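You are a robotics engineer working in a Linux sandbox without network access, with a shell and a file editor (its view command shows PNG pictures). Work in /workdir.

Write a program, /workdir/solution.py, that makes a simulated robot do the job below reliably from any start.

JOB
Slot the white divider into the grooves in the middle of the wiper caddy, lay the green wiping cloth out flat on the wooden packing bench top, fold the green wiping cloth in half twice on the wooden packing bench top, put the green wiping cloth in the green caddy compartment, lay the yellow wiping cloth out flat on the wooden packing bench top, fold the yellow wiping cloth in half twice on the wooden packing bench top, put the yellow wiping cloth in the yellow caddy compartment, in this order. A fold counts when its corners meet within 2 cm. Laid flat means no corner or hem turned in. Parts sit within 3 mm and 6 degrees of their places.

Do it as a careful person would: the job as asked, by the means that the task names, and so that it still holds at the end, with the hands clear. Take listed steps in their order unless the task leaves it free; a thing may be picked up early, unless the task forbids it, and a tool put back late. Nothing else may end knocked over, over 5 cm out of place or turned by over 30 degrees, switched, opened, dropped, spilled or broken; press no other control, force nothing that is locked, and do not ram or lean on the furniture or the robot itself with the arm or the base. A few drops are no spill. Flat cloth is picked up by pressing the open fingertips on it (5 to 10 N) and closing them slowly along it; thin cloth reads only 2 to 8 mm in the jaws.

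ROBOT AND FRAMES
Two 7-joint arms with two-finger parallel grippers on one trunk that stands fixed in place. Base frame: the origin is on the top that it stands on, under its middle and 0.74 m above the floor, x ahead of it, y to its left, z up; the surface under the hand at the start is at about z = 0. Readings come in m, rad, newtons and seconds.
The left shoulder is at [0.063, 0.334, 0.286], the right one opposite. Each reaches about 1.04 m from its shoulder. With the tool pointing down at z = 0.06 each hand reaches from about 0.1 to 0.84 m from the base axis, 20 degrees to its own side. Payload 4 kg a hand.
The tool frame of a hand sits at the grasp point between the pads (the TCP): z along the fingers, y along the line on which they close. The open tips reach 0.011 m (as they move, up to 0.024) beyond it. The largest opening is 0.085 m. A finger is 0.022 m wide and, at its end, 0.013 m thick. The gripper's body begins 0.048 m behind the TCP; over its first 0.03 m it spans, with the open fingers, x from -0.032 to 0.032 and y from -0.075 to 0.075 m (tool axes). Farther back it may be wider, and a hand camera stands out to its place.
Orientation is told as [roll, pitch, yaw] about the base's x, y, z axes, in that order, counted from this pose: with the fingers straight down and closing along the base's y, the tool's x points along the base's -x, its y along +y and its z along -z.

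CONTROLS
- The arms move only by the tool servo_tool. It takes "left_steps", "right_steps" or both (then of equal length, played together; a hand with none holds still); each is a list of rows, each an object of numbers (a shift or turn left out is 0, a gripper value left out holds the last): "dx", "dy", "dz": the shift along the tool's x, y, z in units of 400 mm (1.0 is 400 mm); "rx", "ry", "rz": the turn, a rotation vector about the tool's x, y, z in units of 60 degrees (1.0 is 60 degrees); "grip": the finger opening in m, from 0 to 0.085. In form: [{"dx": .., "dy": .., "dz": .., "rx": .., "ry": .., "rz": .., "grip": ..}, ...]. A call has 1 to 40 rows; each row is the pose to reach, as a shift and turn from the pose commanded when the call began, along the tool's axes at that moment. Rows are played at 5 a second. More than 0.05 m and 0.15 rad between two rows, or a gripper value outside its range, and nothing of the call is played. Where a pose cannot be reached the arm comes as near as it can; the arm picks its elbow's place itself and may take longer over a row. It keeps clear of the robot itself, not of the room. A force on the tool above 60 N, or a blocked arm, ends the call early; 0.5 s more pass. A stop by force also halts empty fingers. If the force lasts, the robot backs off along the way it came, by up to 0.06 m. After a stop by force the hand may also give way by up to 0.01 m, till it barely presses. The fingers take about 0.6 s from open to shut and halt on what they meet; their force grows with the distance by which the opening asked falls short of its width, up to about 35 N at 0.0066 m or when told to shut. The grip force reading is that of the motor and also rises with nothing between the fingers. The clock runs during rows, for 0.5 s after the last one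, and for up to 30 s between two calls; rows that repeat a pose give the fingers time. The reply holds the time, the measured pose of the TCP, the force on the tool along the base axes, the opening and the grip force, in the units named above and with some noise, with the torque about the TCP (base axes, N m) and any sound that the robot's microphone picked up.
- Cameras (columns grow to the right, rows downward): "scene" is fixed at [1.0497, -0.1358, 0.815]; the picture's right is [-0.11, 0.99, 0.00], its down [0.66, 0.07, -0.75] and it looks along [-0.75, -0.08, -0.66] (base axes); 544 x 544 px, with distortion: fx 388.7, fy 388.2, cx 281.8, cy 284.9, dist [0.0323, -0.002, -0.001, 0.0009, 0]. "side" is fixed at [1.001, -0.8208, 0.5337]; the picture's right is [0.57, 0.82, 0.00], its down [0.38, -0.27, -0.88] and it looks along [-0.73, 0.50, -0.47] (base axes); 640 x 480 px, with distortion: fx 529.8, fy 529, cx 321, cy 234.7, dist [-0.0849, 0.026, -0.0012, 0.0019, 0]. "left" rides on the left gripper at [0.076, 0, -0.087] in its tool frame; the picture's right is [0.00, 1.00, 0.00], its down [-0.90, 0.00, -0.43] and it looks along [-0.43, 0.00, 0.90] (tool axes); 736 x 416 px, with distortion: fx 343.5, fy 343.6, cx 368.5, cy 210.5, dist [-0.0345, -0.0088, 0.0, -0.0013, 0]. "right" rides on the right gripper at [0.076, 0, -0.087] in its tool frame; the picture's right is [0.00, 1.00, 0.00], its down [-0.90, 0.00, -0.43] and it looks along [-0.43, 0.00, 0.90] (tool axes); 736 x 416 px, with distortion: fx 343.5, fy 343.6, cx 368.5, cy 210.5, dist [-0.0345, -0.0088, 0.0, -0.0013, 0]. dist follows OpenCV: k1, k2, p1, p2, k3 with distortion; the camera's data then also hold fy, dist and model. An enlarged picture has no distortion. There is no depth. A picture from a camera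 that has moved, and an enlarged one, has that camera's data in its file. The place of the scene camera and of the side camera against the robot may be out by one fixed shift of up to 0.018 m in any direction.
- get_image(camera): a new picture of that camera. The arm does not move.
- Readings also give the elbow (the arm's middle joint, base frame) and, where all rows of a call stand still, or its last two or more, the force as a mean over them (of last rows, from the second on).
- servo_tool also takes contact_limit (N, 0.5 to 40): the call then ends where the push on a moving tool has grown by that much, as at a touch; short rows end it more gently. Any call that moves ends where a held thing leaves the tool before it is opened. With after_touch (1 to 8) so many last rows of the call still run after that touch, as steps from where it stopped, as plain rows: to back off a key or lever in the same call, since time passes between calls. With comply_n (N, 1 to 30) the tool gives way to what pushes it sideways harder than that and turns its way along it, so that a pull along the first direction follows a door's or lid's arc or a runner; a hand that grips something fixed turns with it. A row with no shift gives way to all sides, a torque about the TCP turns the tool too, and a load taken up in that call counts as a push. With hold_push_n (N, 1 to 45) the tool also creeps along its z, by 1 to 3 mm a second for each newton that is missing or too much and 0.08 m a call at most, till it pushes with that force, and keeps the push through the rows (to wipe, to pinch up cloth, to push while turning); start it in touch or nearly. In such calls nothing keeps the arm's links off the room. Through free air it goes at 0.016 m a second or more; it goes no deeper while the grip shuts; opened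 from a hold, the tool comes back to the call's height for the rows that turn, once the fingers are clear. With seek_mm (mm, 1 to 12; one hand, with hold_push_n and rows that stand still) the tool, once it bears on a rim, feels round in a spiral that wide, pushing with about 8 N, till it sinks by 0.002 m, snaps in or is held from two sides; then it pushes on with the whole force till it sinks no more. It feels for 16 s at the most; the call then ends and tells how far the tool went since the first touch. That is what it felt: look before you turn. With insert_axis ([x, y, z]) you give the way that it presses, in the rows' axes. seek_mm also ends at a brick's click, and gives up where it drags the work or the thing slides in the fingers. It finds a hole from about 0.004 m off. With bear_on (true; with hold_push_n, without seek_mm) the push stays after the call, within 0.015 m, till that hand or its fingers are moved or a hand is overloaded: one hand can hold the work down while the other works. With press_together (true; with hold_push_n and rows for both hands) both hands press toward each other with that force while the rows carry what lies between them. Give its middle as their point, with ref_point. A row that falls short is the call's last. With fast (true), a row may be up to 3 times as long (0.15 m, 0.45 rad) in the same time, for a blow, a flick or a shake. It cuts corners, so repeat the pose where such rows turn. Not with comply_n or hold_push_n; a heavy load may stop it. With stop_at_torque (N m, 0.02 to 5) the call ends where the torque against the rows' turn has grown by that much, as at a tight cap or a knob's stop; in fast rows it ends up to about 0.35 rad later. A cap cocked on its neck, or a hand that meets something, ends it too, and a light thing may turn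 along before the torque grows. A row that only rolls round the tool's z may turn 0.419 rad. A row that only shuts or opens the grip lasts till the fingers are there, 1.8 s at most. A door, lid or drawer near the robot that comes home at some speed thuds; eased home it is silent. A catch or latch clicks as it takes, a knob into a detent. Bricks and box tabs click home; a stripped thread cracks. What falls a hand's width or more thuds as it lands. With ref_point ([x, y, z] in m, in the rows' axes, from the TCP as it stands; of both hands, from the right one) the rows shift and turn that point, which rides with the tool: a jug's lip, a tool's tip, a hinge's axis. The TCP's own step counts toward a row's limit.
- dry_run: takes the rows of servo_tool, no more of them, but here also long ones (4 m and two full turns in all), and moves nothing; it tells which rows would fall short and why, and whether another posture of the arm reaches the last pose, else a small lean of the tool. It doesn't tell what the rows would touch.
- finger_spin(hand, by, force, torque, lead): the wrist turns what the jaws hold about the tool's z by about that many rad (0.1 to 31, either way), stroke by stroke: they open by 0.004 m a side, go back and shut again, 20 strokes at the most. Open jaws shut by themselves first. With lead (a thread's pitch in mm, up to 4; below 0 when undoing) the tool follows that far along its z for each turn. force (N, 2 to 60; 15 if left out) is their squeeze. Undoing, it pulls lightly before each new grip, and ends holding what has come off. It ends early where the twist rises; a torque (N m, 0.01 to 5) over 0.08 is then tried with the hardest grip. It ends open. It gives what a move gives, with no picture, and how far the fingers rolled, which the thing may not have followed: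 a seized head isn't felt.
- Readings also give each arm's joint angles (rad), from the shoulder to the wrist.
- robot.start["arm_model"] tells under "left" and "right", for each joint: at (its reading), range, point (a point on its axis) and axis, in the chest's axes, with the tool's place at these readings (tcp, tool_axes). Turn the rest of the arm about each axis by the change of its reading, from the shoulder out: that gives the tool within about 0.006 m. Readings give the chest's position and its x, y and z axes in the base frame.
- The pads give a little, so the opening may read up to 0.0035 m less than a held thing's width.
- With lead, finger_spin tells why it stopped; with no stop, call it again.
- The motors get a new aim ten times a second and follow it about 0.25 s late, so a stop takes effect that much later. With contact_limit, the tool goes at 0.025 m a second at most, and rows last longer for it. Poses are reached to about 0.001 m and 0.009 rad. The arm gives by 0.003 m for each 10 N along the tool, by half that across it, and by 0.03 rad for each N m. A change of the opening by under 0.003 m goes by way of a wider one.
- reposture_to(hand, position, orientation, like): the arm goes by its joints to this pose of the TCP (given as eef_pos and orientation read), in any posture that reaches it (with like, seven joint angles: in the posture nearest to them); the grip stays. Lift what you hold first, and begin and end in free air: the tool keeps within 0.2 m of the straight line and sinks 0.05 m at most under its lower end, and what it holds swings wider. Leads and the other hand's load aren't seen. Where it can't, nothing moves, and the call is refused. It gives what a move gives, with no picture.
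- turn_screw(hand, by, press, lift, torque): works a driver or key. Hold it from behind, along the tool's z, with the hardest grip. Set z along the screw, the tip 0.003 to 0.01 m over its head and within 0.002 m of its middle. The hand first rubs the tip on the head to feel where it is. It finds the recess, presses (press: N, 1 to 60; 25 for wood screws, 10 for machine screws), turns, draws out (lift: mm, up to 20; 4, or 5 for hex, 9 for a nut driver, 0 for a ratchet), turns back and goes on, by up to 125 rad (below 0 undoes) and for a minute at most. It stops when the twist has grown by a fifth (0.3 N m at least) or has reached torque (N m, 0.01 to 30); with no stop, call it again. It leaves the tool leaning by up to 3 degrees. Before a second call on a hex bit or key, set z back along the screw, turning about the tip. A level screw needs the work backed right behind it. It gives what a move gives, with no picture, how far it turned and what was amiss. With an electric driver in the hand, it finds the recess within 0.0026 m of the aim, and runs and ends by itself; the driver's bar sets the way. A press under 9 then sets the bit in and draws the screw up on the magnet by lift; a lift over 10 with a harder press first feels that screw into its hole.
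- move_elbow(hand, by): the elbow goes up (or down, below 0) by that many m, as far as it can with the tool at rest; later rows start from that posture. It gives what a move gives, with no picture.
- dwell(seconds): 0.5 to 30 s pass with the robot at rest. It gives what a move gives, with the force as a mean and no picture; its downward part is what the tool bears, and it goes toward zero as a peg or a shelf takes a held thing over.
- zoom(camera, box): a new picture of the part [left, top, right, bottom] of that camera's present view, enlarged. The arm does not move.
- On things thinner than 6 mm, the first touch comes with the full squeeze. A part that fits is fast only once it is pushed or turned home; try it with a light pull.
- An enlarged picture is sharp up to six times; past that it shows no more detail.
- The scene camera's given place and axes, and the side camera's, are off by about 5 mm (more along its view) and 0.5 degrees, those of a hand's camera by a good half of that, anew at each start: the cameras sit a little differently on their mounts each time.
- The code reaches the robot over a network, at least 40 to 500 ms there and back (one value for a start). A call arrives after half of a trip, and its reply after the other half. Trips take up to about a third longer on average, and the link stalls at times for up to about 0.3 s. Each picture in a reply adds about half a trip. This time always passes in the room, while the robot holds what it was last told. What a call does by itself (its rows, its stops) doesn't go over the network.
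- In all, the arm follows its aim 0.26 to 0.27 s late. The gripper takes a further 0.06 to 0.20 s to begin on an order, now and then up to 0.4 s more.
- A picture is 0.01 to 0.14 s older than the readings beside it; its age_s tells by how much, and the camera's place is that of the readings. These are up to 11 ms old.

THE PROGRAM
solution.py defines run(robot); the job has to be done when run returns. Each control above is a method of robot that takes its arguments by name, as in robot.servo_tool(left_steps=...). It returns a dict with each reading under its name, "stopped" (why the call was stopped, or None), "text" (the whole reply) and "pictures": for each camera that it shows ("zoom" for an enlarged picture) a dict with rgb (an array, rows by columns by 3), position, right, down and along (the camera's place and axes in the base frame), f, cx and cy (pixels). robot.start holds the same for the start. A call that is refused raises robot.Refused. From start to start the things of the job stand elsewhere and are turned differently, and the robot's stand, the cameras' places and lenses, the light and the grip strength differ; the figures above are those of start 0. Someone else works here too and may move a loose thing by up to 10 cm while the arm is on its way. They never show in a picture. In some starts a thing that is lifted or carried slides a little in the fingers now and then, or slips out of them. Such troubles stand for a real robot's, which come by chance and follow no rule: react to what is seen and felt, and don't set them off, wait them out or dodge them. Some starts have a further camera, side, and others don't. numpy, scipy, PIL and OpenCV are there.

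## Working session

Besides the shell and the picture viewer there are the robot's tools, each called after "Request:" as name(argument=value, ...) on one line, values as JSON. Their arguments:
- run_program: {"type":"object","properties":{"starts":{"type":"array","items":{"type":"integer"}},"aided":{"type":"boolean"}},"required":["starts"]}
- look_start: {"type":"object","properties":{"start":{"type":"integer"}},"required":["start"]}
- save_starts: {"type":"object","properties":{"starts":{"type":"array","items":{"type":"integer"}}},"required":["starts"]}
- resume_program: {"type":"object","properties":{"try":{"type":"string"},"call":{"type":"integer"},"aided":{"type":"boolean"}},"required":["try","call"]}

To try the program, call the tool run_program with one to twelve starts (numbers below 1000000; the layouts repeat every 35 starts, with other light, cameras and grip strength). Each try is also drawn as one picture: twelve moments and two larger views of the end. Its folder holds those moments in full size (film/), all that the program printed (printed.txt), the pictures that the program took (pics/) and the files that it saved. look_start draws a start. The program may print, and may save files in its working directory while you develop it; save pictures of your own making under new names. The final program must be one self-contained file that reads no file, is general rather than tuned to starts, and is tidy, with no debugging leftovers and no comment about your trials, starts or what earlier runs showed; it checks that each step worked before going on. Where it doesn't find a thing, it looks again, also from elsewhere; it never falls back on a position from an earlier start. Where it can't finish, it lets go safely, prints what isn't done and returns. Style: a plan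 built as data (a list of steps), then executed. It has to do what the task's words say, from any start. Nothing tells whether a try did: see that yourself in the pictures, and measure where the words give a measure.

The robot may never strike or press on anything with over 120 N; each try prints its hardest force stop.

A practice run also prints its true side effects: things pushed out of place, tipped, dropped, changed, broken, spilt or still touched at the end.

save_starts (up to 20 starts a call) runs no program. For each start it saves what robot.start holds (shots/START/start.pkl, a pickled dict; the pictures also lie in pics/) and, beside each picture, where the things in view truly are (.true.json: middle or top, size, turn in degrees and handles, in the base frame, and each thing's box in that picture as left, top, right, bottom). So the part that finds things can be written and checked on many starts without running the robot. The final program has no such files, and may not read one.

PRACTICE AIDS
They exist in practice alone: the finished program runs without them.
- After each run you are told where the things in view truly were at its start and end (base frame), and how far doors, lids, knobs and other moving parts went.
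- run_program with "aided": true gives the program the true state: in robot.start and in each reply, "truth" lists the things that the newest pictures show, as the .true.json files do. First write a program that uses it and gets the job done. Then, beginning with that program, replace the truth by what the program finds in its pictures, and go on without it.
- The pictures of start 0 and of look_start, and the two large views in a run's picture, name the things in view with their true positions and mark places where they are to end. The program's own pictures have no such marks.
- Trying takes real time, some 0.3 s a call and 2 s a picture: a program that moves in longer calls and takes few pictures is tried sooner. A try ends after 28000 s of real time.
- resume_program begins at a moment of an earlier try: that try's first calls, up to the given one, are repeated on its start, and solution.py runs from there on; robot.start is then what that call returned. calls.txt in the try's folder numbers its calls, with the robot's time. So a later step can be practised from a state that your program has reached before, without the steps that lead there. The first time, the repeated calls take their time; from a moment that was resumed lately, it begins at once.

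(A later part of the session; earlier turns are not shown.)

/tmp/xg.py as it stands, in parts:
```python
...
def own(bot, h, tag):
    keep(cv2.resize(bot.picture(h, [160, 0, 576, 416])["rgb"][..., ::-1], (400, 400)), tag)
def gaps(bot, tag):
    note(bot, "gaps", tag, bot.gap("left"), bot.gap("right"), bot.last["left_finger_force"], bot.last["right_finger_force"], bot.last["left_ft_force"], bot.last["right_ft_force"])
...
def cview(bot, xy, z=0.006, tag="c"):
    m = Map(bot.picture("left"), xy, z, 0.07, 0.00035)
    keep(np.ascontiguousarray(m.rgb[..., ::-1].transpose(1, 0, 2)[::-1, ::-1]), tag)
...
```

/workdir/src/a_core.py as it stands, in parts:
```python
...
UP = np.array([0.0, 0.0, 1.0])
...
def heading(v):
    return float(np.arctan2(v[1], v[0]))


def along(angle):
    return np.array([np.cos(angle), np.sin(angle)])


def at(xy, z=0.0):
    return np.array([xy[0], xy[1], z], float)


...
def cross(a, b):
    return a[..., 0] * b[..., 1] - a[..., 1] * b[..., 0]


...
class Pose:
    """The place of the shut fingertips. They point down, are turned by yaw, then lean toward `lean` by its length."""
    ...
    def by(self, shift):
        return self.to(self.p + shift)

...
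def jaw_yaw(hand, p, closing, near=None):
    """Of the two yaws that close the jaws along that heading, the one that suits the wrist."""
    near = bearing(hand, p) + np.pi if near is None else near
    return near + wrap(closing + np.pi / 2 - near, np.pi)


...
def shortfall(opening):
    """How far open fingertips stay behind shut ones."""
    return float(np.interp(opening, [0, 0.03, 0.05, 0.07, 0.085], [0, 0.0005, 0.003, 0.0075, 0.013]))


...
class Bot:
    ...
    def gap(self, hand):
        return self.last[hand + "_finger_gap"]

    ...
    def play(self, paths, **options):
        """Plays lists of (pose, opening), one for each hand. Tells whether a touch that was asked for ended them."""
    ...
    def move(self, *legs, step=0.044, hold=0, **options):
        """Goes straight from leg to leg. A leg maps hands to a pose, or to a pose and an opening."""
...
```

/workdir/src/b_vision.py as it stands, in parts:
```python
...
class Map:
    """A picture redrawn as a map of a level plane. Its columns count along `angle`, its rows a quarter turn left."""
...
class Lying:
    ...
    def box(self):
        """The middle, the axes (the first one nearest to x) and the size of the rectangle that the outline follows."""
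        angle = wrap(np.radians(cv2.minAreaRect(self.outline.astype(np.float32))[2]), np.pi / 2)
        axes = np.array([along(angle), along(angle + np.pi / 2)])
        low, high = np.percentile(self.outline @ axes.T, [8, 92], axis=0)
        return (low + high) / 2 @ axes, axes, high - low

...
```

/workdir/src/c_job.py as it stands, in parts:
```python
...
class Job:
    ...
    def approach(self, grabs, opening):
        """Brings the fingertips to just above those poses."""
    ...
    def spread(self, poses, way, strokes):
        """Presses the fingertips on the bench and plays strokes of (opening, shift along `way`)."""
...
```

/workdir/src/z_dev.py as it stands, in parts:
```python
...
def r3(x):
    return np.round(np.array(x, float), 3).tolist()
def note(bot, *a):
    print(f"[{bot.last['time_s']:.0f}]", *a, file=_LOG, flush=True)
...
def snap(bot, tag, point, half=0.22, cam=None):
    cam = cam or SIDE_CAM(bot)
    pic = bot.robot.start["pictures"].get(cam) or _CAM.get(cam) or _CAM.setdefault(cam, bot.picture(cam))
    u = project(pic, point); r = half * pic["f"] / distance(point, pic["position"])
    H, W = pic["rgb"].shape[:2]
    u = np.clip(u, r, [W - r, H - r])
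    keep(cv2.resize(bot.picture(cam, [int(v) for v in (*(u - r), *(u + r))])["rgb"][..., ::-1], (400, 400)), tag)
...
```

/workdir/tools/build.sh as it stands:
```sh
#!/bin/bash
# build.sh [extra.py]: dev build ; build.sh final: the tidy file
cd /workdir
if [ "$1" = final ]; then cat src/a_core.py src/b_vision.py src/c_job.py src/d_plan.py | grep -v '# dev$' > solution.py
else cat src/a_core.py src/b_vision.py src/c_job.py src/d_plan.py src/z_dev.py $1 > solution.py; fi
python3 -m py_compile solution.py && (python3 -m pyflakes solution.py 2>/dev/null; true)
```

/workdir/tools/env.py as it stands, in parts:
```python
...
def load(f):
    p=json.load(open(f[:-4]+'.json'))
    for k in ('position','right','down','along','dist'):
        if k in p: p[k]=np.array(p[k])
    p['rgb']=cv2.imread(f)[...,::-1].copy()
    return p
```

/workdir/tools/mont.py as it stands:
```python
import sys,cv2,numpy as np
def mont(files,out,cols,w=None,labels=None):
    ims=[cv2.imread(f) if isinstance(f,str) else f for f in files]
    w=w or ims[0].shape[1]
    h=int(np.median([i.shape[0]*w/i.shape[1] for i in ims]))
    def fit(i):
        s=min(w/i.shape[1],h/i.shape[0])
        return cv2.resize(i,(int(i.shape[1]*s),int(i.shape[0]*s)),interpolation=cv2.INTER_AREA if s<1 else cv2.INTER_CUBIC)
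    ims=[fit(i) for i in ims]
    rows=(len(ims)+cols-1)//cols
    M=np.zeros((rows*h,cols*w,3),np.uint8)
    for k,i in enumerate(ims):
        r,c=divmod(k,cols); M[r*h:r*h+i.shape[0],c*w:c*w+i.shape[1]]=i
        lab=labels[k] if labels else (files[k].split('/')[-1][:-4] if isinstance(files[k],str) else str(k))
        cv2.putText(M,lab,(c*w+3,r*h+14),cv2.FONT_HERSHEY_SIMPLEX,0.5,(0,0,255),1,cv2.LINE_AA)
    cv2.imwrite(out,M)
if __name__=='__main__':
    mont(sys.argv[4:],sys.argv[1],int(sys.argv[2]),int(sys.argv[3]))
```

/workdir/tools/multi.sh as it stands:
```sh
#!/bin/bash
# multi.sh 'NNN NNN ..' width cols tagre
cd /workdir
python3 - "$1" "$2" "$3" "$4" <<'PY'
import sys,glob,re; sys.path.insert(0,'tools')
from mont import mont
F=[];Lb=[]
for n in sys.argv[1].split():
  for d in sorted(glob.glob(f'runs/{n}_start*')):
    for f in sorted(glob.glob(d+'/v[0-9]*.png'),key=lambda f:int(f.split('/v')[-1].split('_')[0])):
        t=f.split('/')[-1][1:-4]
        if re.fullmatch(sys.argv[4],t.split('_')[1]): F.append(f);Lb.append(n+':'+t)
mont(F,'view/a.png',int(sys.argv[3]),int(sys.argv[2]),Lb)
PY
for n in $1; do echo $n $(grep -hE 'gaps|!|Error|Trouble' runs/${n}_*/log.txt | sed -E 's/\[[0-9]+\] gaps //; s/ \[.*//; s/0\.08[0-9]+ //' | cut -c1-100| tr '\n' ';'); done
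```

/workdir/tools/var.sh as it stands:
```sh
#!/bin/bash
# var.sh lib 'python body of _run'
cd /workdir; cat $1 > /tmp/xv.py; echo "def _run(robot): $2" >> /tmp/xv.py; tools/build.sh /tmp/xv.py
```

Request:
resume_program(try="048_start8", call=56)

```text
start 8: the program ran to its end; ended at 197 s after 40 calls; force stops 0; side effects: none; picture: runs/090_start8/film.png
truly, at the start (base frame, m): white divider middle [0.415, 0.525, 0.018], turned 48.0 degrees; green wiping cloth middle [0.404, -0.317, 0.016]; wooden packing bench top top [0.17, 0.175, 0.0], turned -90.0 degrees; green caddy compartment top [0.44, 0.315, 0.004], turned 90.0 degrees; yellow wiping cloth middle [0.132, -0.185, 0.021]; yellow caddy compartment top [0.25, 0.315, 0.004], turned 90.0 degrees; wiper caddy middle [0.345, 0.315, 0.02], turned 90.0 degrees
truly, at the end (base frame, m): white divider middle [0.415, 0.525, 0.018], turned 48.0 degrees; green wiping cloth middle [0.436, 0.348, 0.009]; wooden packing bench top top [0.17, 0.175, 0.0], turned -90.0 degrees; green caddy compartment top [0.439, 0.357, 0.004], turned 89.0 degrees; yellow wiping cloth middle [0.132, -0.185, 0.021]; yellow caddy compartment top [0.249, 0.361, 0.004], turned 89.0 degrees; wiper caddy middle [0.344, 0.359, 0.02], turned 89.0 degrees
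```

```bash
cd /workdir; grep -hE "gaps|STACK|STOW|!|Trouble" runs/090_start8/log.txt | cut -c1-90; tools/multi.sh '090' 400 3 'c|fine|up' >/dev/null
```

```text
[145] gaps caddy [0.342, 0.359] -0.028
[155] gaps clasp 0.0052 0.0849 6.8 0.0 [-0.5, 2.5, 9.8] [-0.7, 0.8, -1.3]
[160] gaps placed 0.0029 0.0849 33.0 0.1 [-0.3, -0.3, 5.6] [1.2, -1.1, -0.5]
[172] STACK size [0.136, 0.133] gap 0.0 misfit [0.006, 0.003] relief 0.545
[182] gaps clasp 0.0082 0.0849 9.6 0.0 [-0.1, 2.1, 7.8] [0.2, 0.2, -0.6]
[186] gaps off 0.0033 0.0849 33.1 0.0 [1.0, -0.6, 0.0] [0.1, 0.7, -0.4]
[188] gaps up 0.0033 0.0849 32.8 0.0 [0.2, -0.1, -0.7] [0.8, 1.4, 0.3]
[192] gaps in 0.0033 0.0849 33.0 0.0 [-0.3, -0.8, 3.1] [0.4, 0.5, -0.7]
[197] STACK size [0.138, 0.14] gap 0.0 misfit [0.004, 0.006] relief 0.331
[197] STOW off [-0.005, -0.007] [0.076, 0.078]
```

View /workdir/view/a.png

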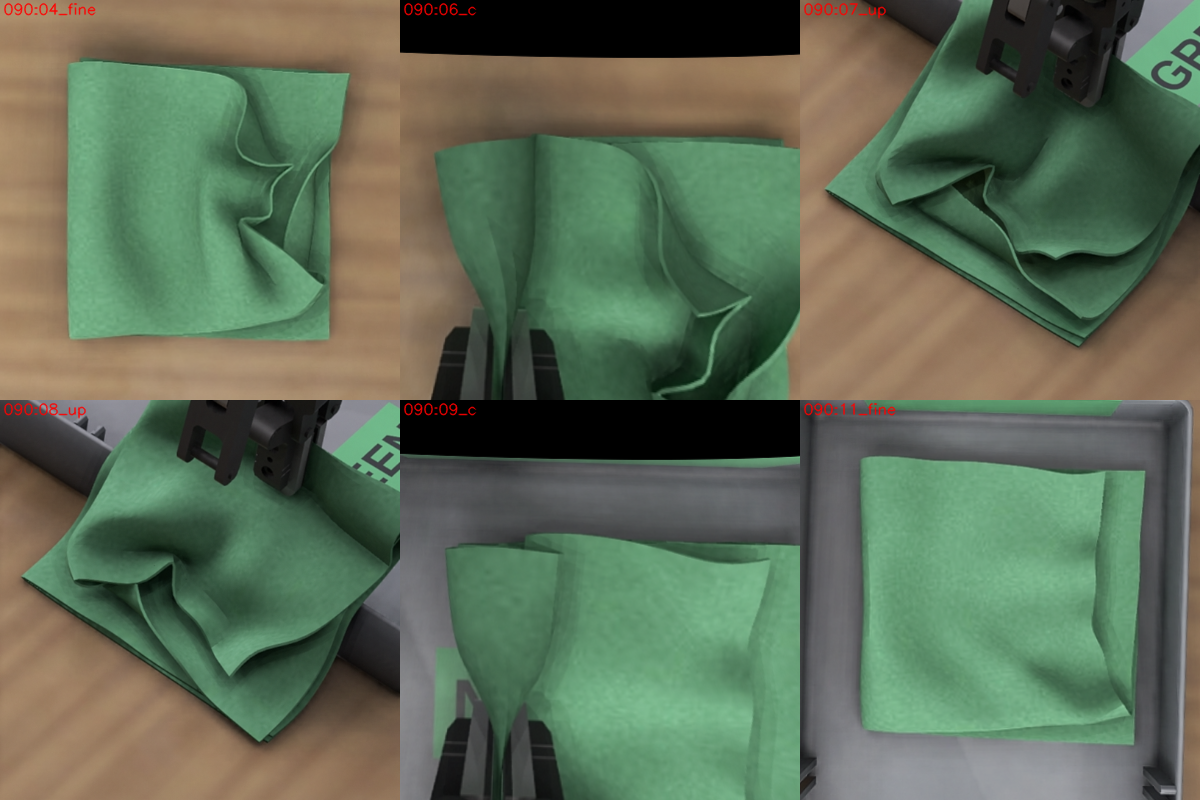

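```bash
cd /workdir; cat >> /tmp/xg.py <<'E'
def touch(job, xy, tilt=0.0, push=5):
    bot = job.bot
    p = Pose(at(xy, 0.008), np.pi, (0, tilt))
    bot.move({"left": (p.by(0.02 * UP), 0)}, {"left": p}); 
    bot.play({"left": [(p.by(-0.005 * UP), 0)] * 10}, hold_push_n=push)
    note(bot, "gaps touch", r3(xy), tilt, round(bot.aim["left"].p[2], 5), bot.last["left_ft_force"][2], r3(bot.aim["left"].lean), bot.last["left_moment"][0])
    bot.move({"left": p.by(0.015 * UP)})
def clasp_watch(job, sense, bite=0.042, opening=0.056, tilt=0.05, push=8, du=0.0):
    bot = job.bot
    centre, (u, v), size = job.view.box()
    way = sense * job.side * v
    spot = centre - way * (size[1] / 2 - bite + opening / 2) + du * u
    g = Pose(at(spot, 0.002), jaw_yaw("left", spot, heading(way), np.pi), tilt * way)
    job.approach({"left": g}, opening)
    def rep():
        a = bot.aim["left"]; m = np.array(bot.last["left_moment"]); f = np.array(bot.last["left_ft_force"])
        note(bot, "gaps gap", bot.gap("left"), bot.last["left_finger_force"], "lean", round(a.lean @ way, 4), "z", round(a.p[2] + shortfall(bot.gap("left")), 4), "f", r3([f[:2] @ way, f[2]]), "m", r3(cross(way, m[:2])))
    rep()
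    bot.play({"left": [(bot.aim["left"].by(-0.004 * UP), opening)] * 6}, hold_push_n=push); rep()
    gaps_ = np.linspace(opening, 0, 12)
    for a, b in ((0, 3), (3, 5), (5, 8), (8, 11)):
        p = bot.aim["left"]; p = Pose(p.p, g.yaw, g.lean)
        bot.play({"left": [(p.by(at(way * (gaps_[a] - x) * 0.41)), x) for x in (*gaps_[a + 1:b + 1], gaps_[b], gaps_[b])]}, hold_push_n=push); rep()
        own(bot, "left", "c")
    bot.move({"left": bot.aim["left"].by(0.02 * UP)}, hold=2); rep(); own(bot, "left", "c")
E
tools/var.sh /tmp/xg.py 'job = start(robot); touch(job, (0.35, 0.1)); touch(job, (0.35, 0.1), 0.15); touch(job, (0.45, 0.03)); job.bot.rise(0.1, "left"); job.bot.shut.clear(); make_room(job); clasp_watch(job, 1, tilt=0.085)'
```

```text
(no output)
```

Request:
resume_program(try="048_start8", call=56)

```text
start 8: the program ran to its end; ended at 138 s after 5 calls; force stops 0; side effects: none; picture: runs/091_start8/film.png
truly, at the start (base frame, m): white divider middle [0.415, 0.525, 0.018], turned 48.0 degrees; green wiping cloth middle [0.404, -0.317, 0.016]; wooden packing bench top top [0.17, 0.175, 0.0], turned -90.0 degrees; green caddy compartment top [0.44, 0.315, 0.004], turned 90.0 degrees; yellow wiping cloth middle [0.132, -0.185, 0.021]; yellow caddy compartment top [0.25, 0.315, 0.004], turned 90.0 degrees; wiper caddy middle [0.345, 0.315, 0.02], turned 90.0 degrees
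truly, at the end (base frame, m): white divider middle [0.415, 0.525, 0.018], turned 48.0 degrees; green wiping cloth middle [0.452, 0.042, 0.003]; wooden packing bench top top [0.17, 0.175, 0.0], turned -90.0 degrees; green caddy compartment top [0.44, 0.315, 0.004], turned 90.0 degrees; yellow wiping cloth middle [0.132, -0.185, 0.021]; yellow caddy compartment top [0.25, 0.315, 0.004], turned 90.0 degrees; wiper caddy middle [0.345, 0.315, 0.02], turned 90.0 degrees; white crossbar middle [0.402, 0.185, -0.199], turned 93.0 degrees; white crossbar middle [0.402, 0.237, -0.199], turned 86.0 degrees; white crossbar middle [0.402, 0.289, -0.199], turned 90.0 degrees; loose chain link middle [0.403, 0.0, -0.193], turned 94.0 degrees; white crossbar middle [0.402, 0.341, -0.199], turned 93.0 degrees; chain kit board middle [0.31, 0.315, -0.215], turned 90.0 degrees; white crossbar middle [0.402, 0.393, -0.199], turned 86.0 degrees; white crossbar middle [0.402, 0.445, -0.199], turned 90.0 degrees
EXC Trouble('an arm fell short of its pose')
```

```bash
cd /workdir; grep -hE "gaps|STACK|STOW|!|Trouble" runs/091_start8/log.txt | cut -c1-120; tools/multi.sh '091' 330 5 'c' >/dev/null; tail -40 runs/090_start8/calls.txt | cut -c1-60 | head -12
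```

```text
[138]   !left p=[0.37, 0.16, 0.065] miss=0.085 0.08 f=[0.0, -0.5, -0.1] gap=0.0 q=[0.39, 0.46, -0.14, 2.12, 0.12, 0.56, 
    raise Trouble(stopped or "an arm fell short of its pose")
<run_path>.Trouble: an arm fell short of its pose
57 133.3 s get_image
58 133.4 s get_image
59 134.5 s servo_tool
60 134.5 s zoom
61 139.1 s servo_tool
62 142.4 s servo_tool
63 142.6 s get_image
64 144.7 s reposture_to
65 149.0 s servo_tool
66 150.8 s servo_tool
67 153.8 s servo_tool
68 154.8 s servo_tool
numpy/_core/fromnumeric.py:3860: RuntimeWarning: Mean of empty slice.
  return _methods._mean(a, axis=axis, dtype=dtype,
numpy/_core/_methods.py:144: RuntimeWarning: invalid value encountered in scalar divide
  ret = ret.dtype.type(ret / rcount)
Traceback (most recent call last):
  File "<stdin>", line 9, in <module>
  File "/workdir/tools/mont.py", line 5, in mont
    h=int(np.median([i.shape[0]*w/i.shape[1] for i in ims]))
ValueError: cannot convert float NaN to integer
```

View /workdir/view/a.png

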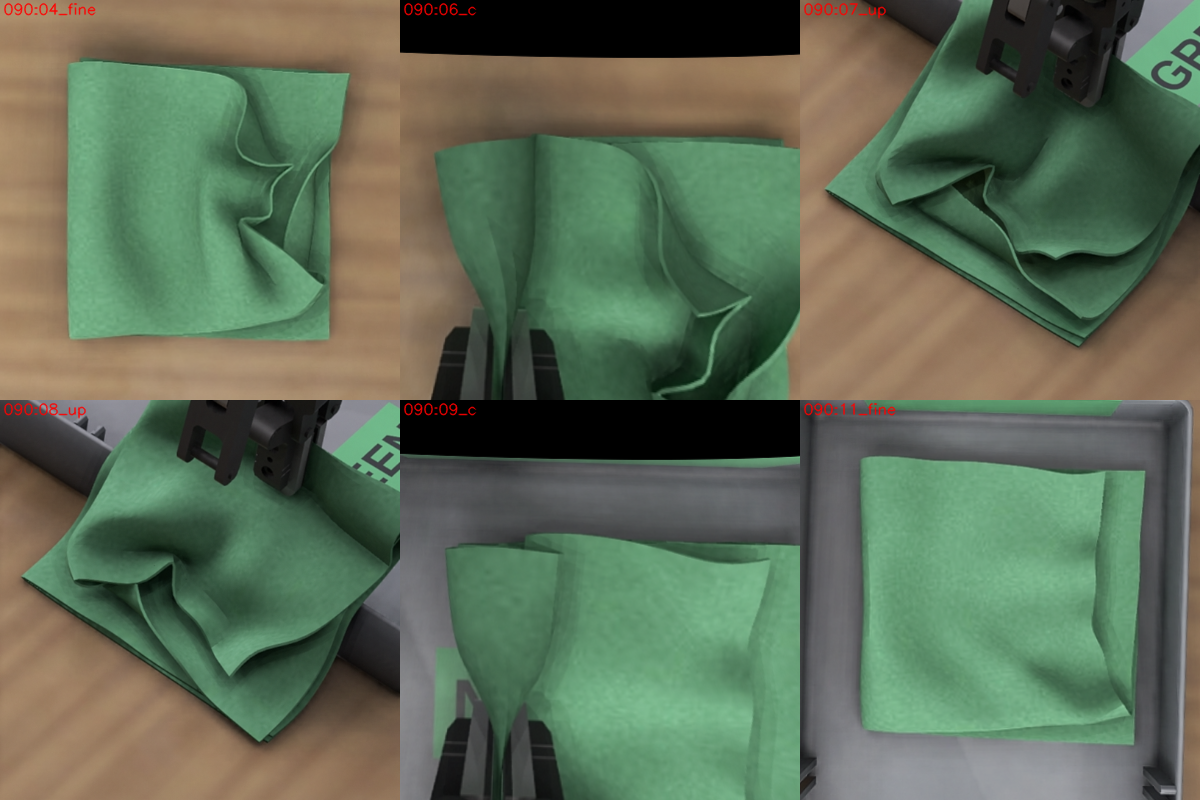

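```bash
cd /workdir; tools/var.sh /tmp/xg.py 'job = start(robot); job.bot.move({"right": job.parked("right")}); touch(job, (0.35, 0.1)); touch(job, (0.35, 0.1), 0.15); touch(job, (0.45, 0.03)); job.bot.rise(0.1, "left"); job.bot.shut.clear(); make_room(job); clasp_watch(job, 1, tilt=0.085)'
```

```text
(no output)
```

Request:
resume_program(try="048_start8", call=56)

```text
start 8: the program ran to its end; ended at 181 s after 31 calls; force stops 0; side effects: wc green is still touched; picture: runs/092_start8/film.png
truly, at the start (base frame, m): white divider middle [0.415, 0.525, 0.018], turned 48.0 degrees; green wiping cloth middle [0.404, -0.317, 0.016]; wooden packing bench top top [0.17, 0.175, 0.0], turned -90.0 degrees; green caddy compartment top [0.44, 0.315, 0.004], turned 90.0 degrees; yellow wiping cloth middle [0.132, -0.185, 0.021]; yellow caddy compartment top [0.25, 0.315, 0.004], turned 90.0 degrees; wiper caddy middle [0.345, 0.315, 0.02], turned 90.0 degrees
truly, at the end (base frame, m): white divider middle [0.415, 0.525, 0.018], turned 48.0 degrees; green wiping cloth middle [0.451, 0.039, 0.007]; wooden packing bench top top [0.17, 0.175, 0.0], turned -90.0 degrees; green caddy compartment top [0.44, 0.358, 0.004], turned 90.0 degrees; yellow wiping cloth middle [0.132, -0.185, 0.021]; yellow caddy compartment top [0.25, 0.357, 0.004], turned 90.0 degrees; wiper caddy middle [0.345, 0.358, 0.02], turned 90.0 degrees; white crossbar middle [0.402, 0.185, -0.199], turned 93.0 degrees; white crossbar middle [0.402, 0.237, -0.199], turned 86.0 degrees; loose chain link middle [0.403, 0.0, -0.193], turned 94.0 degrees; white crossbar middle [0.402, 0.289, -0.199], turned 90.0 degrees; white crossbar middle [0.402, 0.341, -0.199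], turned 93.0 degrees; chain kit board middle [0.31, 0.315, -0.215], turned 90.0 degrees; white crossbar middle [0.402, 0.393, -0.199], turned 86.0 degrees; white crossbar middle [0.402, 0.445, -0.199], turned 90.0 degrees
```

```bash
cd /workdir; grep -hE "gaps|STACK|STOW|!|Trouble" runs/092_start8/log.txt | cut -c1-120; tools/multi.sh '092' 330 5 'c' >/dev/null
```

```text
[145] gaps touch [0.35, 0.1] 0.0 -0.0002 5.0 [0.002, -0.002] 0.04
[149] gaps touch [0.35, 0.1] 0.15 0.00096 5.8 [-0.002, 0.146] 0.0
[154] gaps touch [0.45, 0.03] 0.0 0.0019 5.5 [0.007, -0.003] 0.0
[166] gaps caddy [0.344, 0.358] 0.001
[171] gaps gap 0.0564 0.0 lean 0.084 z 0.008 f [-0.899, -0.1] m -0.02
[173] gaps gap 0.0567 1.7 lean 0.077 z 0.0027 f [0.582, 8.2] m 0.301
[174] gaps gap 0.0414 2.6 lean 0.084 z 0.0026 f [-4.497, 8.1] m 0.29
[176] gaps gap 0.0317 2.5 lean 0.085 z 0.0019 f [-3.602, 7.7] m 0.23
[178] gaps gap 0.0153 2.5 lean 0.089 z 0.002 f [-4.401, 7.6] m 0.189
[179] gaps gap 0.006 5.3 lean 0.094 z 0.0015 f [-0.896, 5.6] m 0.01
[181] gaps gap 0.006 6.4 lean 0.089 z 0.0178 f [-1.003, 0.3] m 0.01
```

View /workdir/view/a.png

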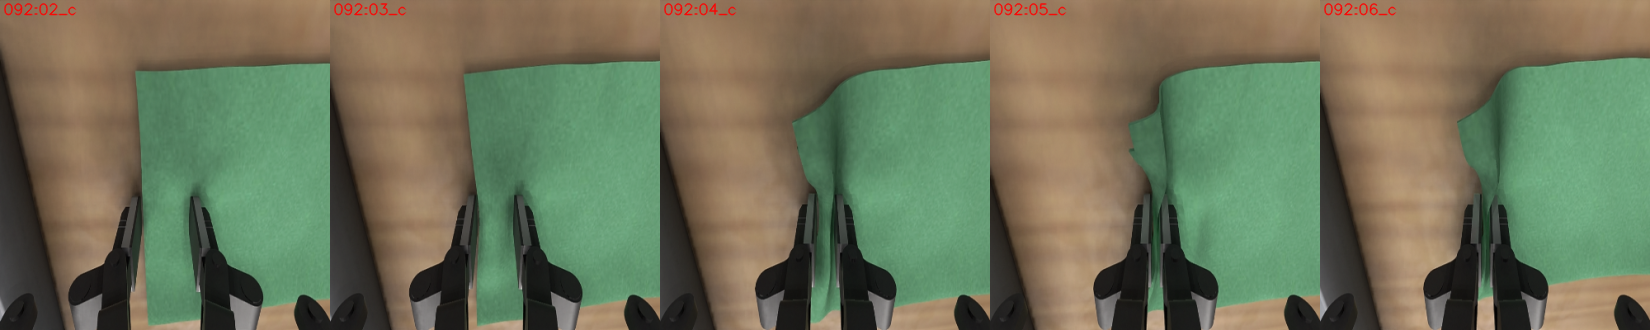

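```bash
cd /workdir
cat >> /tmp/xg.py <<'E'
def clasp(job, rim, inward, bite, opening, tilt, turn=0, hand="left", push=8):
    bot = job.bot; thick = tilt
    def lean(gap): return inward * thick / (np.clip(gap, 0.01, bite) + 0.008)
    spot = rim + inward * (bite - opening / 2)
    g = Pose(at(spot, thick / 2 + 0.001), jaw_yaw(hand, spot, heading(inward), np.pi - turn / 2), lean(opening))
    job.approach({hand: g}, opening)
    bot.play({hand: [(Pose(bot.aim[hand].p - 0.004 * UP, g.yaw, g.lean), opening)] * 6}, hold_push_n=push)
    note(bot, "gaps m", r3(cross(inward, np.array(bot.last["left_moment"][:2]))))
    p = bot.aim[hand].p
    bot.play({hand: [(Pose(p + at(inward * (opening - max(gap, 0.008)) / 2), g.yaw, lean(gap)), gap) for gap in (*np.linspace(opening, 0, round(opening / 0.005) + 1)[1:], 0)]}, hold_push_n=push)
    bot.move({hand: (bot.aim[hand], 0)}, hold=1)
    gaps(bot, "clasp")
E
tools/var.sh /tmp/xg.py 'job = start(robot); make_room(job); fold_over(job, 1, bite=0.044, opening=0.058, tilt=0.0024); stow_low(job, along(np.pi/2), tilt=0.0045)'
```

```text
(no output)
```

Request:
resume_program(try="048_start8", call=56)

```text
start 8: the program ran to its end; ended at 208 s after 43 calls; force stops 0; side effects: none; picture: runs/093_start8/film.png
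truly, at the start (base frame, m): white divider middle [0.415, 0.525, 0.018], turned 48.0 degrees; green wiping cloth middle [0.404, -0.317, 0.016]; wooden packing bench top top [0.17, 0.175, 0.0], turned -90.0 degrees; green caddy compartment top [0.44, 0.315, 0.004], turned 90.0 degrees; yellow wiping cloth middle [0.132, -0.185, 0.021]; yellow caddy compartment top [0.25, 0.315, 0.004], turned 90.0 degrees; wiper caddy middle [0.345, 0.315, 0.02], turned 90.0 degrees
truly, at the end (base frame, m): white divider middle [0.415, 0.525, 0.018], turned 48.0 degrees; green wiping cloth middle [0.437, 0.338, 0.011]; wooden packing bench top top [0.17, 0.175, 0.0], turned -90.0 degrees; green caddy compartment top [0.439, 0.355, 0.004], turned 90.0 degrees; yellow wiping cloth middle [0.132, -0.185, 0.021]; yellow caddy compartment top [0.249, 0.357, 0.004], turned 90.0 degrees; wiper caddy middle [0.344, 0.356, 0.02], turned 90.0 degrees
```

```bash
cd /workdir; grep -hE "gaps|STACK|STOW|!|Trouble" runs/093_start8/log.txt | cut -c1-90; tools/multi.sh '093' 330 5 'clasp|apex|placed|c|fine|up' >/dev/null
```

```text
[145] gaps caddy [0.343, 0.356] -0.013
[151] gaps m 0.31
[160] gaps clasp 0.0045 0.0849 7.3 0.0 [-1.5, 1.9, 8.0] [0.6, -0.7, 0.3]
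[166] gaps placed 0.0025 0.0849 33.0 0.1 [-0.1, 0.3, 1.3] [1.2, -1.1, -0.5]
[176] STACK size [0.136, 0.146] gap 0.006 misfit [0.005, 0.006] relief 0.625
[183] gaps m 0.31
[192] gaps clasp 0.0062 0.0849 3.5 0.0 [-1.1, 3.8, 7.4] [-0.5, -0.1, -0.3]
[196] gaps off 0.0029 0.0849 33.1 0.1 [1.0, -0.6, 0.1] [0.6, 0.1, 0.7]
[199] gaps up 0.0029 0.0849 32.7 0.0 [-0.6, -0.1, -0.8] [0.3, -0.6, -0.6]
[202] gaps in 0.0029 0.0849 32.8 0.1 [-0.5, -0.9, 2.0] [1.0, 0.4, 0.5]
[207] STACK size [0.138, 0.146] gap 0.0 misfit [0.003, 0.004] relief 0.508
[207] STOW off [-0.002, -0.021] [0.074, 0.094]
```

View /workdir/view/a.png

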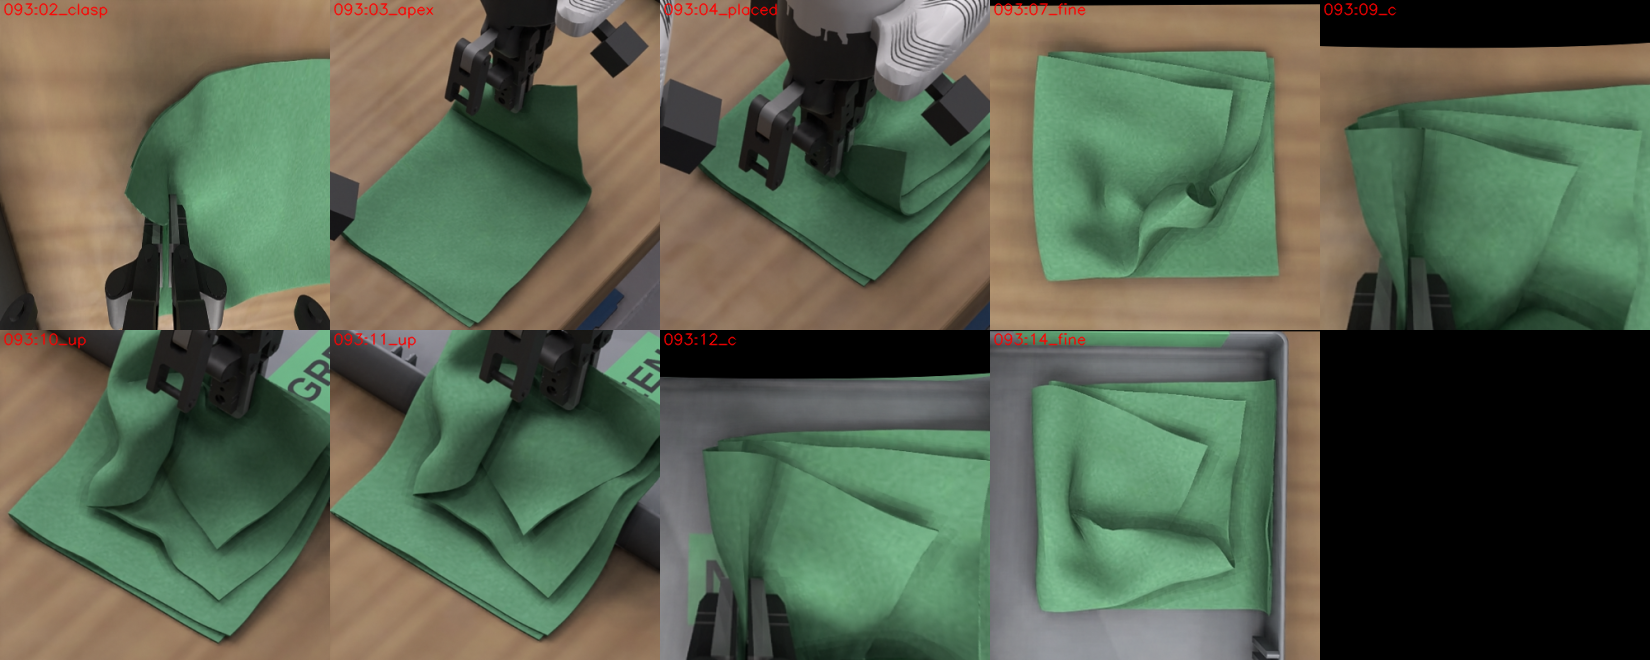

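```bash
cd /workdir; cat >> /tmp/xg.py <<'E'
def clasp(job, rim, inward, bite, opening, tilt, turn=0, hand="left", push=8):
    bot = job.bot
    spot = rim + inward * (bite - opening / 2)
    g = Pose(at(spot, 0.002), jaw_yaw(hand, spot, heading(inward), np.pi - turn / 2), tilt * inward)
    job.approach({hand: g}, opening)
    bot.play({hand: [(Pose(bot.aim[hand].p - 0.004 * UP, g.yaw, g.lean), opening)] * 6}, hold_push_n=push)
    note(bot, "gaps m", r3(cross(inward, np.array(bot.last["left_moment"][:2]))), "lean", round(bot.aim[hand].lean @ inward, 4))
    p = bot.aim[hand].p
    bot.play({hand: [(Pose(p + at(inward * (opening - gap) * 0.42), g.yaw, g.lean), gap) for gap in (*np.linspace(opening, 0, round(opening / 0.005) + 1)[1:], 0)]}, hold_push_n=push)
    bot.move({hand: (bot.aim[hand], 0)}, hold=1)
    gaps(bot, "clasp")
E
tools/var.sh /tmp/xg.py 'job = start(robot); make_room(job); fold_over(job, 1, bite=0.058, opening=0.068, tilt=0.03); stow_low(job, along(np.pi/2), bite=0.06, opening=0.072, tilt=0.058)'
```

```text
(no output)
```

Request:
resume_program(try="048_start8", call=56)

```text
start 8: the program ran to its end; ended at 198 s after 43 calls; force stops 0; side effects: none; picture: runs/094_start8/film.png
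truly, at the start (base frame, m): white divider middle [0.415, 0.525, 0.018], turned 48.0 degrees; green wiping cloth middle [0.404, -0.317, 0.016]; wooden packing bench top top [0.17, 0.175, 0.0], turned -90.0 degrees; green caddy compartment top [0.44, 0.315, 0.004], turned 90.0 degrees; yellow wiping cloth middle [0.132, -0.185, 0.021]; yellow caddy compartment top [0.25, 0.315, 0.004], turned 90.0 degrees; wiper caddy middle [0.345, 0.315, 0.02], turned 90.0 degrees
truly, at the end (base frame, m): white divider middle [0.415, 0.525, 0.018], turned 48.0 degrees; green wiping cloth middle [0.435, 0.337, 0.012]; wooden packing bench top top [0.17, 0.175, 0.0], turned -90.0 degrees; green caddy compartment top [0.441, 0.358, 0.004], turned 91.0 degrees; yellow wiping cloth middle [0.132, -0.185, 0.021]; yellow caddy compartment top [0.251, 0.356, 0.004], turned 91.0 degrees; wiper caddy middle [0.346, 0.357, 0.02], turned 91.0 degrees
truly, parts that move: blue sample box inner wall turns from 90 (shut) to 0 (open) degrees: 0 at the start, 0 to 0 on the way, 0 at the end
```

```bash
cd /workdir; grep -hE "gaps|STACK|STOW|!|Trouble" runs/094_start8/log.txt | cut -c1-90; tools/multi.sh '094' 330 5 'clasp|apex|placed|c|fine|up|open' >/dev/null
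```

```text
[145] gaps caddy [0.344, 0.357] 0.005
[152] gaps m 0.181 lean 0.024
[156] gaps clasp 0.0051 0.0849 6.6 0.1 [1.0, 3.0, 8.3] [-0.2, 0.8, 0.1]
[161] gaps placed 0.0033 0.0849 32.7 0.2 [1.0, -0.1, 2.6] [0.9, 0.3, 0.3]
[172] STACK size [0.136, 0.144] gap 0.018 misfit [0.01, 0.013] relief 0.451
[179] gaps m 0.27 lean 0.049
[183] gaps clasp 0.0114 0.0849 33.1 0.0 [0.2, 1.8, 7.3] [0.2, 0.2, -0.6]
[187] gaps off 0.0105 0.0849 32.7 0.1 [1.0, -0.5, 0.0] [0.6, 0.1, 0.7]
[189] gaps up 0.0105 0.0849 32.3 0.0 [-0.6, -0.1, -0.8] [0.3, -0.6, -0.6]
[192] gaps in 0.0105 0.0849 32.2 0.1 [-0.7, 0.5, 0.1] [-0.7, -0.2, 0.4]
[198] STACK size [0.137, 0.15] gap 0.004 misfit [0.012, 0.014] relief 0.695
[198] STOW off [-0.009, -0.021] [0.09, 0.097]
```

View /workdir/view/a.png

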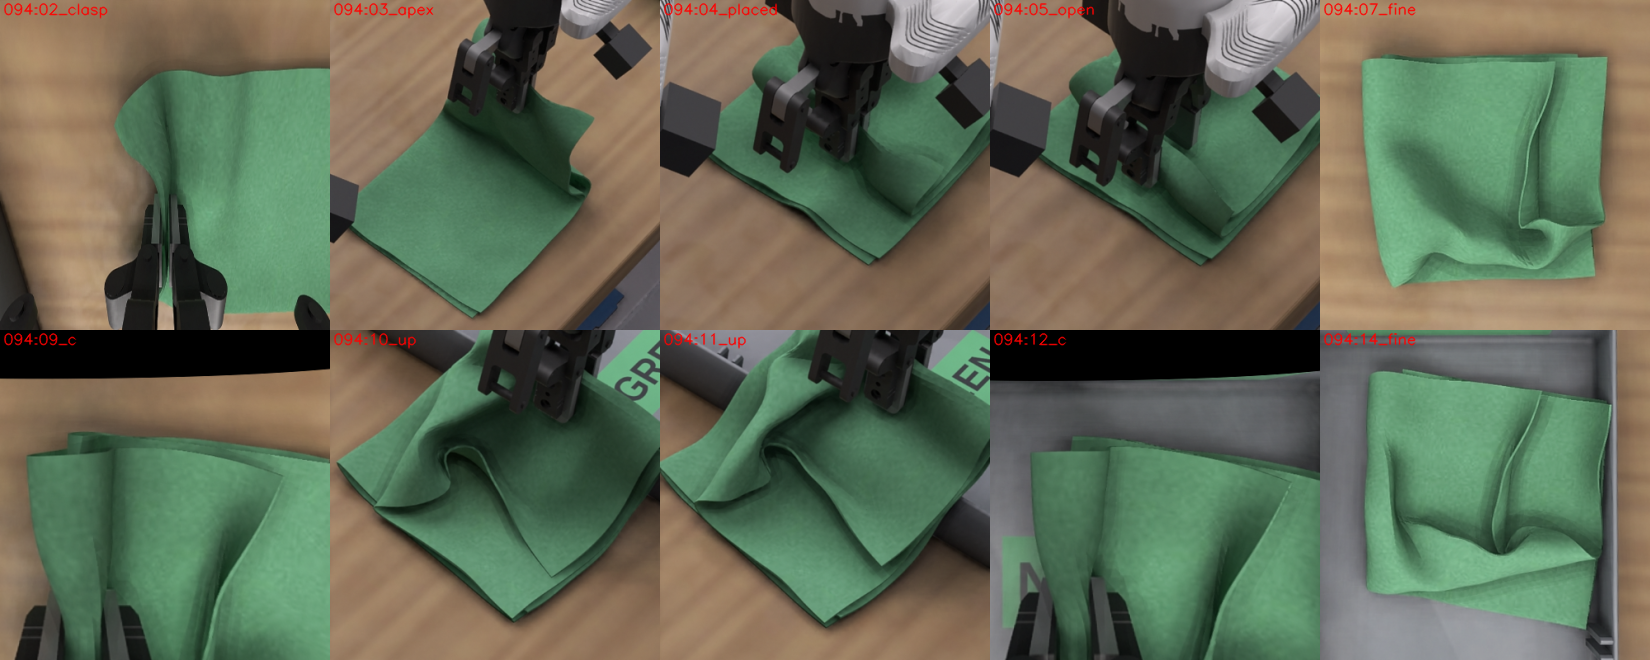

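```bash
cd /workdir
cat >> /tmp/xg.py <<'E'
def clasp(job, rim, inward, bite, opening, tilt, turn=0, hand="left", push=8, drag=0.0, skew=0.0, creep=0.42):
    bot = job.bot
    spot = rim + inward * (bite - drag - opening / 2)
    inward = along(heading(inward) + skew)
    g = Pose(at(spot, 0.002), jaw_yaw(hand, spot, heading(inward), np.pi - turn / 2), tilt * inward)
    first = Pose(g.p, g.yaw, 0.01 * inward) if drag else g
    job.approach({hand: first}, opening)
    bot.play({hand: [(Pose(bot.aim[hand].p - 0.004 * UP, g.yaw, first.lean), opening)] * 6}, hold_push_n=push)
    if drag:
        p = bot.aim[hand].p
        bot.play({hand: [(Pose(p + at(inward * drag * s), g.yaw, first.lean + t * (g.lean - first.lean)), opening) for s, t in ((0.3, 0), (0.6, 0), (1, 0), (1, 0), (1, 0.5), (1, 1), (1, 1))]}, hold_push_n=push)
        own(bot, "left", "drag")
    note(bot, "gaps m", r3(cross(inward, np.array(bot.last["left_moment"][:2]))), "lean", round(bot.aim[hand].lean @ inward, 4))
    p = bot.aim[hand].p
    bot.play({hand: [(Pose(p + at(inward * (opening - gap) * creep), g.yaw, g.lean), gap) for gap in (*np.linspace(opening, 0, round(opening / 0.005) + 1)[1:], 0)]}, hold_push_n=push)
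    bot.move({hand: (bot.aim[hand], 0)}, hold=1)
    gaps(bot, "clasp")
def tries(job, trials):
    bot = job.bot
    centre, (u, v), size = job.view.box()
    for k in trials:
        k = dict(k); note(bot, "gaps TRIAL", k)
        way = k.pop("sense", 1) * job.side * v; bite = k.pop("bite", 0.042); opening = k.pop("opening", bite + 0.014)
        clasp(job, centre - way * size[1] / 2 + k.pop("du", 0) * u, way, bite, opening, k.pop("tilt", 0.05), **k)
        own(bot, "left", "clasp")
        p = bot.aim["left"]
        bot.move({"left": p.by(0.015 * UP)}, {"left": p.by(at(0.02 * way, 0.05))}, step=0.02, hold=1); gaps(bot, "up")
        snap(bot, "up", p.p + (0.03, 0, 0.02), 0.08, cam="scene")
        bot.move({"left": p.by(0.012 * UP)}, step=0.02)
        job.spread({"left": p}, -way, [(gap, gap / 2) for gap in np.linspace(0.006, opening, 8)])
        cview(bot, centre - way * 0.1 + (0.02, 0), 0.002)
E
tools/var.sh /tmp/xg.py 'job = start(robot); make_room(job); tries(job, [dict(drag=0.007, opening=0.056), dict(du=-0.025), dict(tilt=0.085, bite=0.055)])'; python3 - <<'E'
import pickle,cv2,numpy as np
exec(open('src/a_core.py').read()+open('src/b_vision.py').read())
pic,col,c,z=pickle.load(open('runs/094_start8/w01.pkl','rb')); pic['rgb']=cv2.imdecode(pic['rgb'],1)
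ims=[np.ascontiguousarray(Map(pic,(0.45,y),0.003,(0.08,0.025),0.0003).rgb[...,::-1].transpose(1,0,2)[::-1,::-1]) for y in (0.175,-0.09)]
cv2.imwrite('view/b.png',np.hstack(ims))
E
```

```text
(no output)
```

Request:
resume_program(try="048_start8", call=56)

```text
start 8: the program ran to its end; ended at 194 s after 44 calls; force stops 0; side effects: none; picture: runs/095_start8/film.png
truly, at the start (base frame, m): white divider middle [0.415, 0.525, 0.018], turned 48.0 degrees; green wiping cloth middle [0.404, -0.317, 0.016]; wooden packing bench top top [0.17, 0.175, 0.0], turned -90.0 degrees; green caddy compartment top [0.44, 0.315, 0.004], turned 90.0 degrees; yellow wiping cloth middle [0.132, -0.185, 0.021]; yellow caddy compartment top [0.25, 0.315, 0.004], turned 90.0 degrees; wiper caddy middle [0.345, 0.315, 0.02], turned 90.0 degrees
truly, at the end (base frame, m): white divider middle [0.415, 0.525, 0.018], turned 48.0 degrees; green wiping cloth middle [0.446, 0.091, 0.005]; wooden packing bench top top [0.17, 0.175, 0.0], turned -90.0 degrees; green caddy compartment top [0.44, 0.357, 0.004], turned 90.0 degrees; yellow wiping cloth middle [0.132, -0.185, 0.021]; yellow caddy compartment top [0.25, 0.356, 0.004], turned 90.0 degrees; wiper caddy middle [0.345, 0.356, 0.02], turned 90.0 degrees; white crossbar middle [0.402, 0.185, -0.199], turned 93.0 degrees; white crossbar middle [0.402, 0.237, -0.199], turned 86.0 degrees; white crossbar middle [0.402, 0.289, -0.199], turned 90.0 degrees; loose chain link middle [0.403, 0.0, -0.193], turned 94.0 degrees; white crossbar middle [0.402, 0.341, -0.199], turned 93.0 degrees; white crossbar middle [0.402, 0.393, -0.199], turned 86.0 degrees; chain kit board middle [0.31, 0.315, -0.215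], turned 90.0 degrees; white crossbar middle [0.402, 0.445, -0.199], turned 90.0 degrees
truly, parts that move: blue sample box inner wall turns from 90 (shut) to 0 (open) degrees: 0 at the start, 0 to 0 on the way, 0 at the end; blue sample box wall top turns from 90 (shut) to 0 (open) degrees: -0 at the start, -0 to -0 on the way, -0 at the end
```

```bash
cd /workdir; grep -hE "gaps|STACK|STOW|!|Trouble" runs/095_start8/log.txt | cut -c1-90; tools/multi.sh '095' 330 5 'clasp|c|up|drag' >/dev/null
```

```text
[145] gaps caddy [0.344, 0.357] 0.003
[145] gaps TRIAL {'drag': 0.007, 'opening': 0.056}
[153] gaps m 0.12 lean 0.033
[157] gaps clasp 0.0029 0.0849 33.1 0.0 [-0.6, 2.4, 8.9] [0.4, 0.2, 0.8]
[159] gaps up 0.0025 0.0849 33.5 0.0 [0.1, 0.9, 0.2] [0.9, -0.5, 0.4]
[164] gaps TRIAL {'du': -0.025}
[168] gaps m 0.271 lean 0.047
[172] gaps clasp 0.0068 0.0849 10.6 0.1 [0.7, 2.5, 6.5] [0.1, -0.3, -0.7]
[174] gaps up 0.0068 0.0849 9.7 0.1 [0.5, 0.2, 0.1] [-0.2, 0.1, -0.2]
[179] gaps TRIAL {'tilt': 0.085, 'bite': 0.055}
[182] gaps m 0.33 lean 0.077
[187] gaps clasp 0.0073 0.0849 13.0 0.0 [0.2, 2.3, 9.3] [-0.5, 0.1, -0.4]
[189] gaps up 0.0045 0.0849 4.6 0.0 [0.0, 0.0, -0.2] [0.2, 0.3, -0.6]
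```

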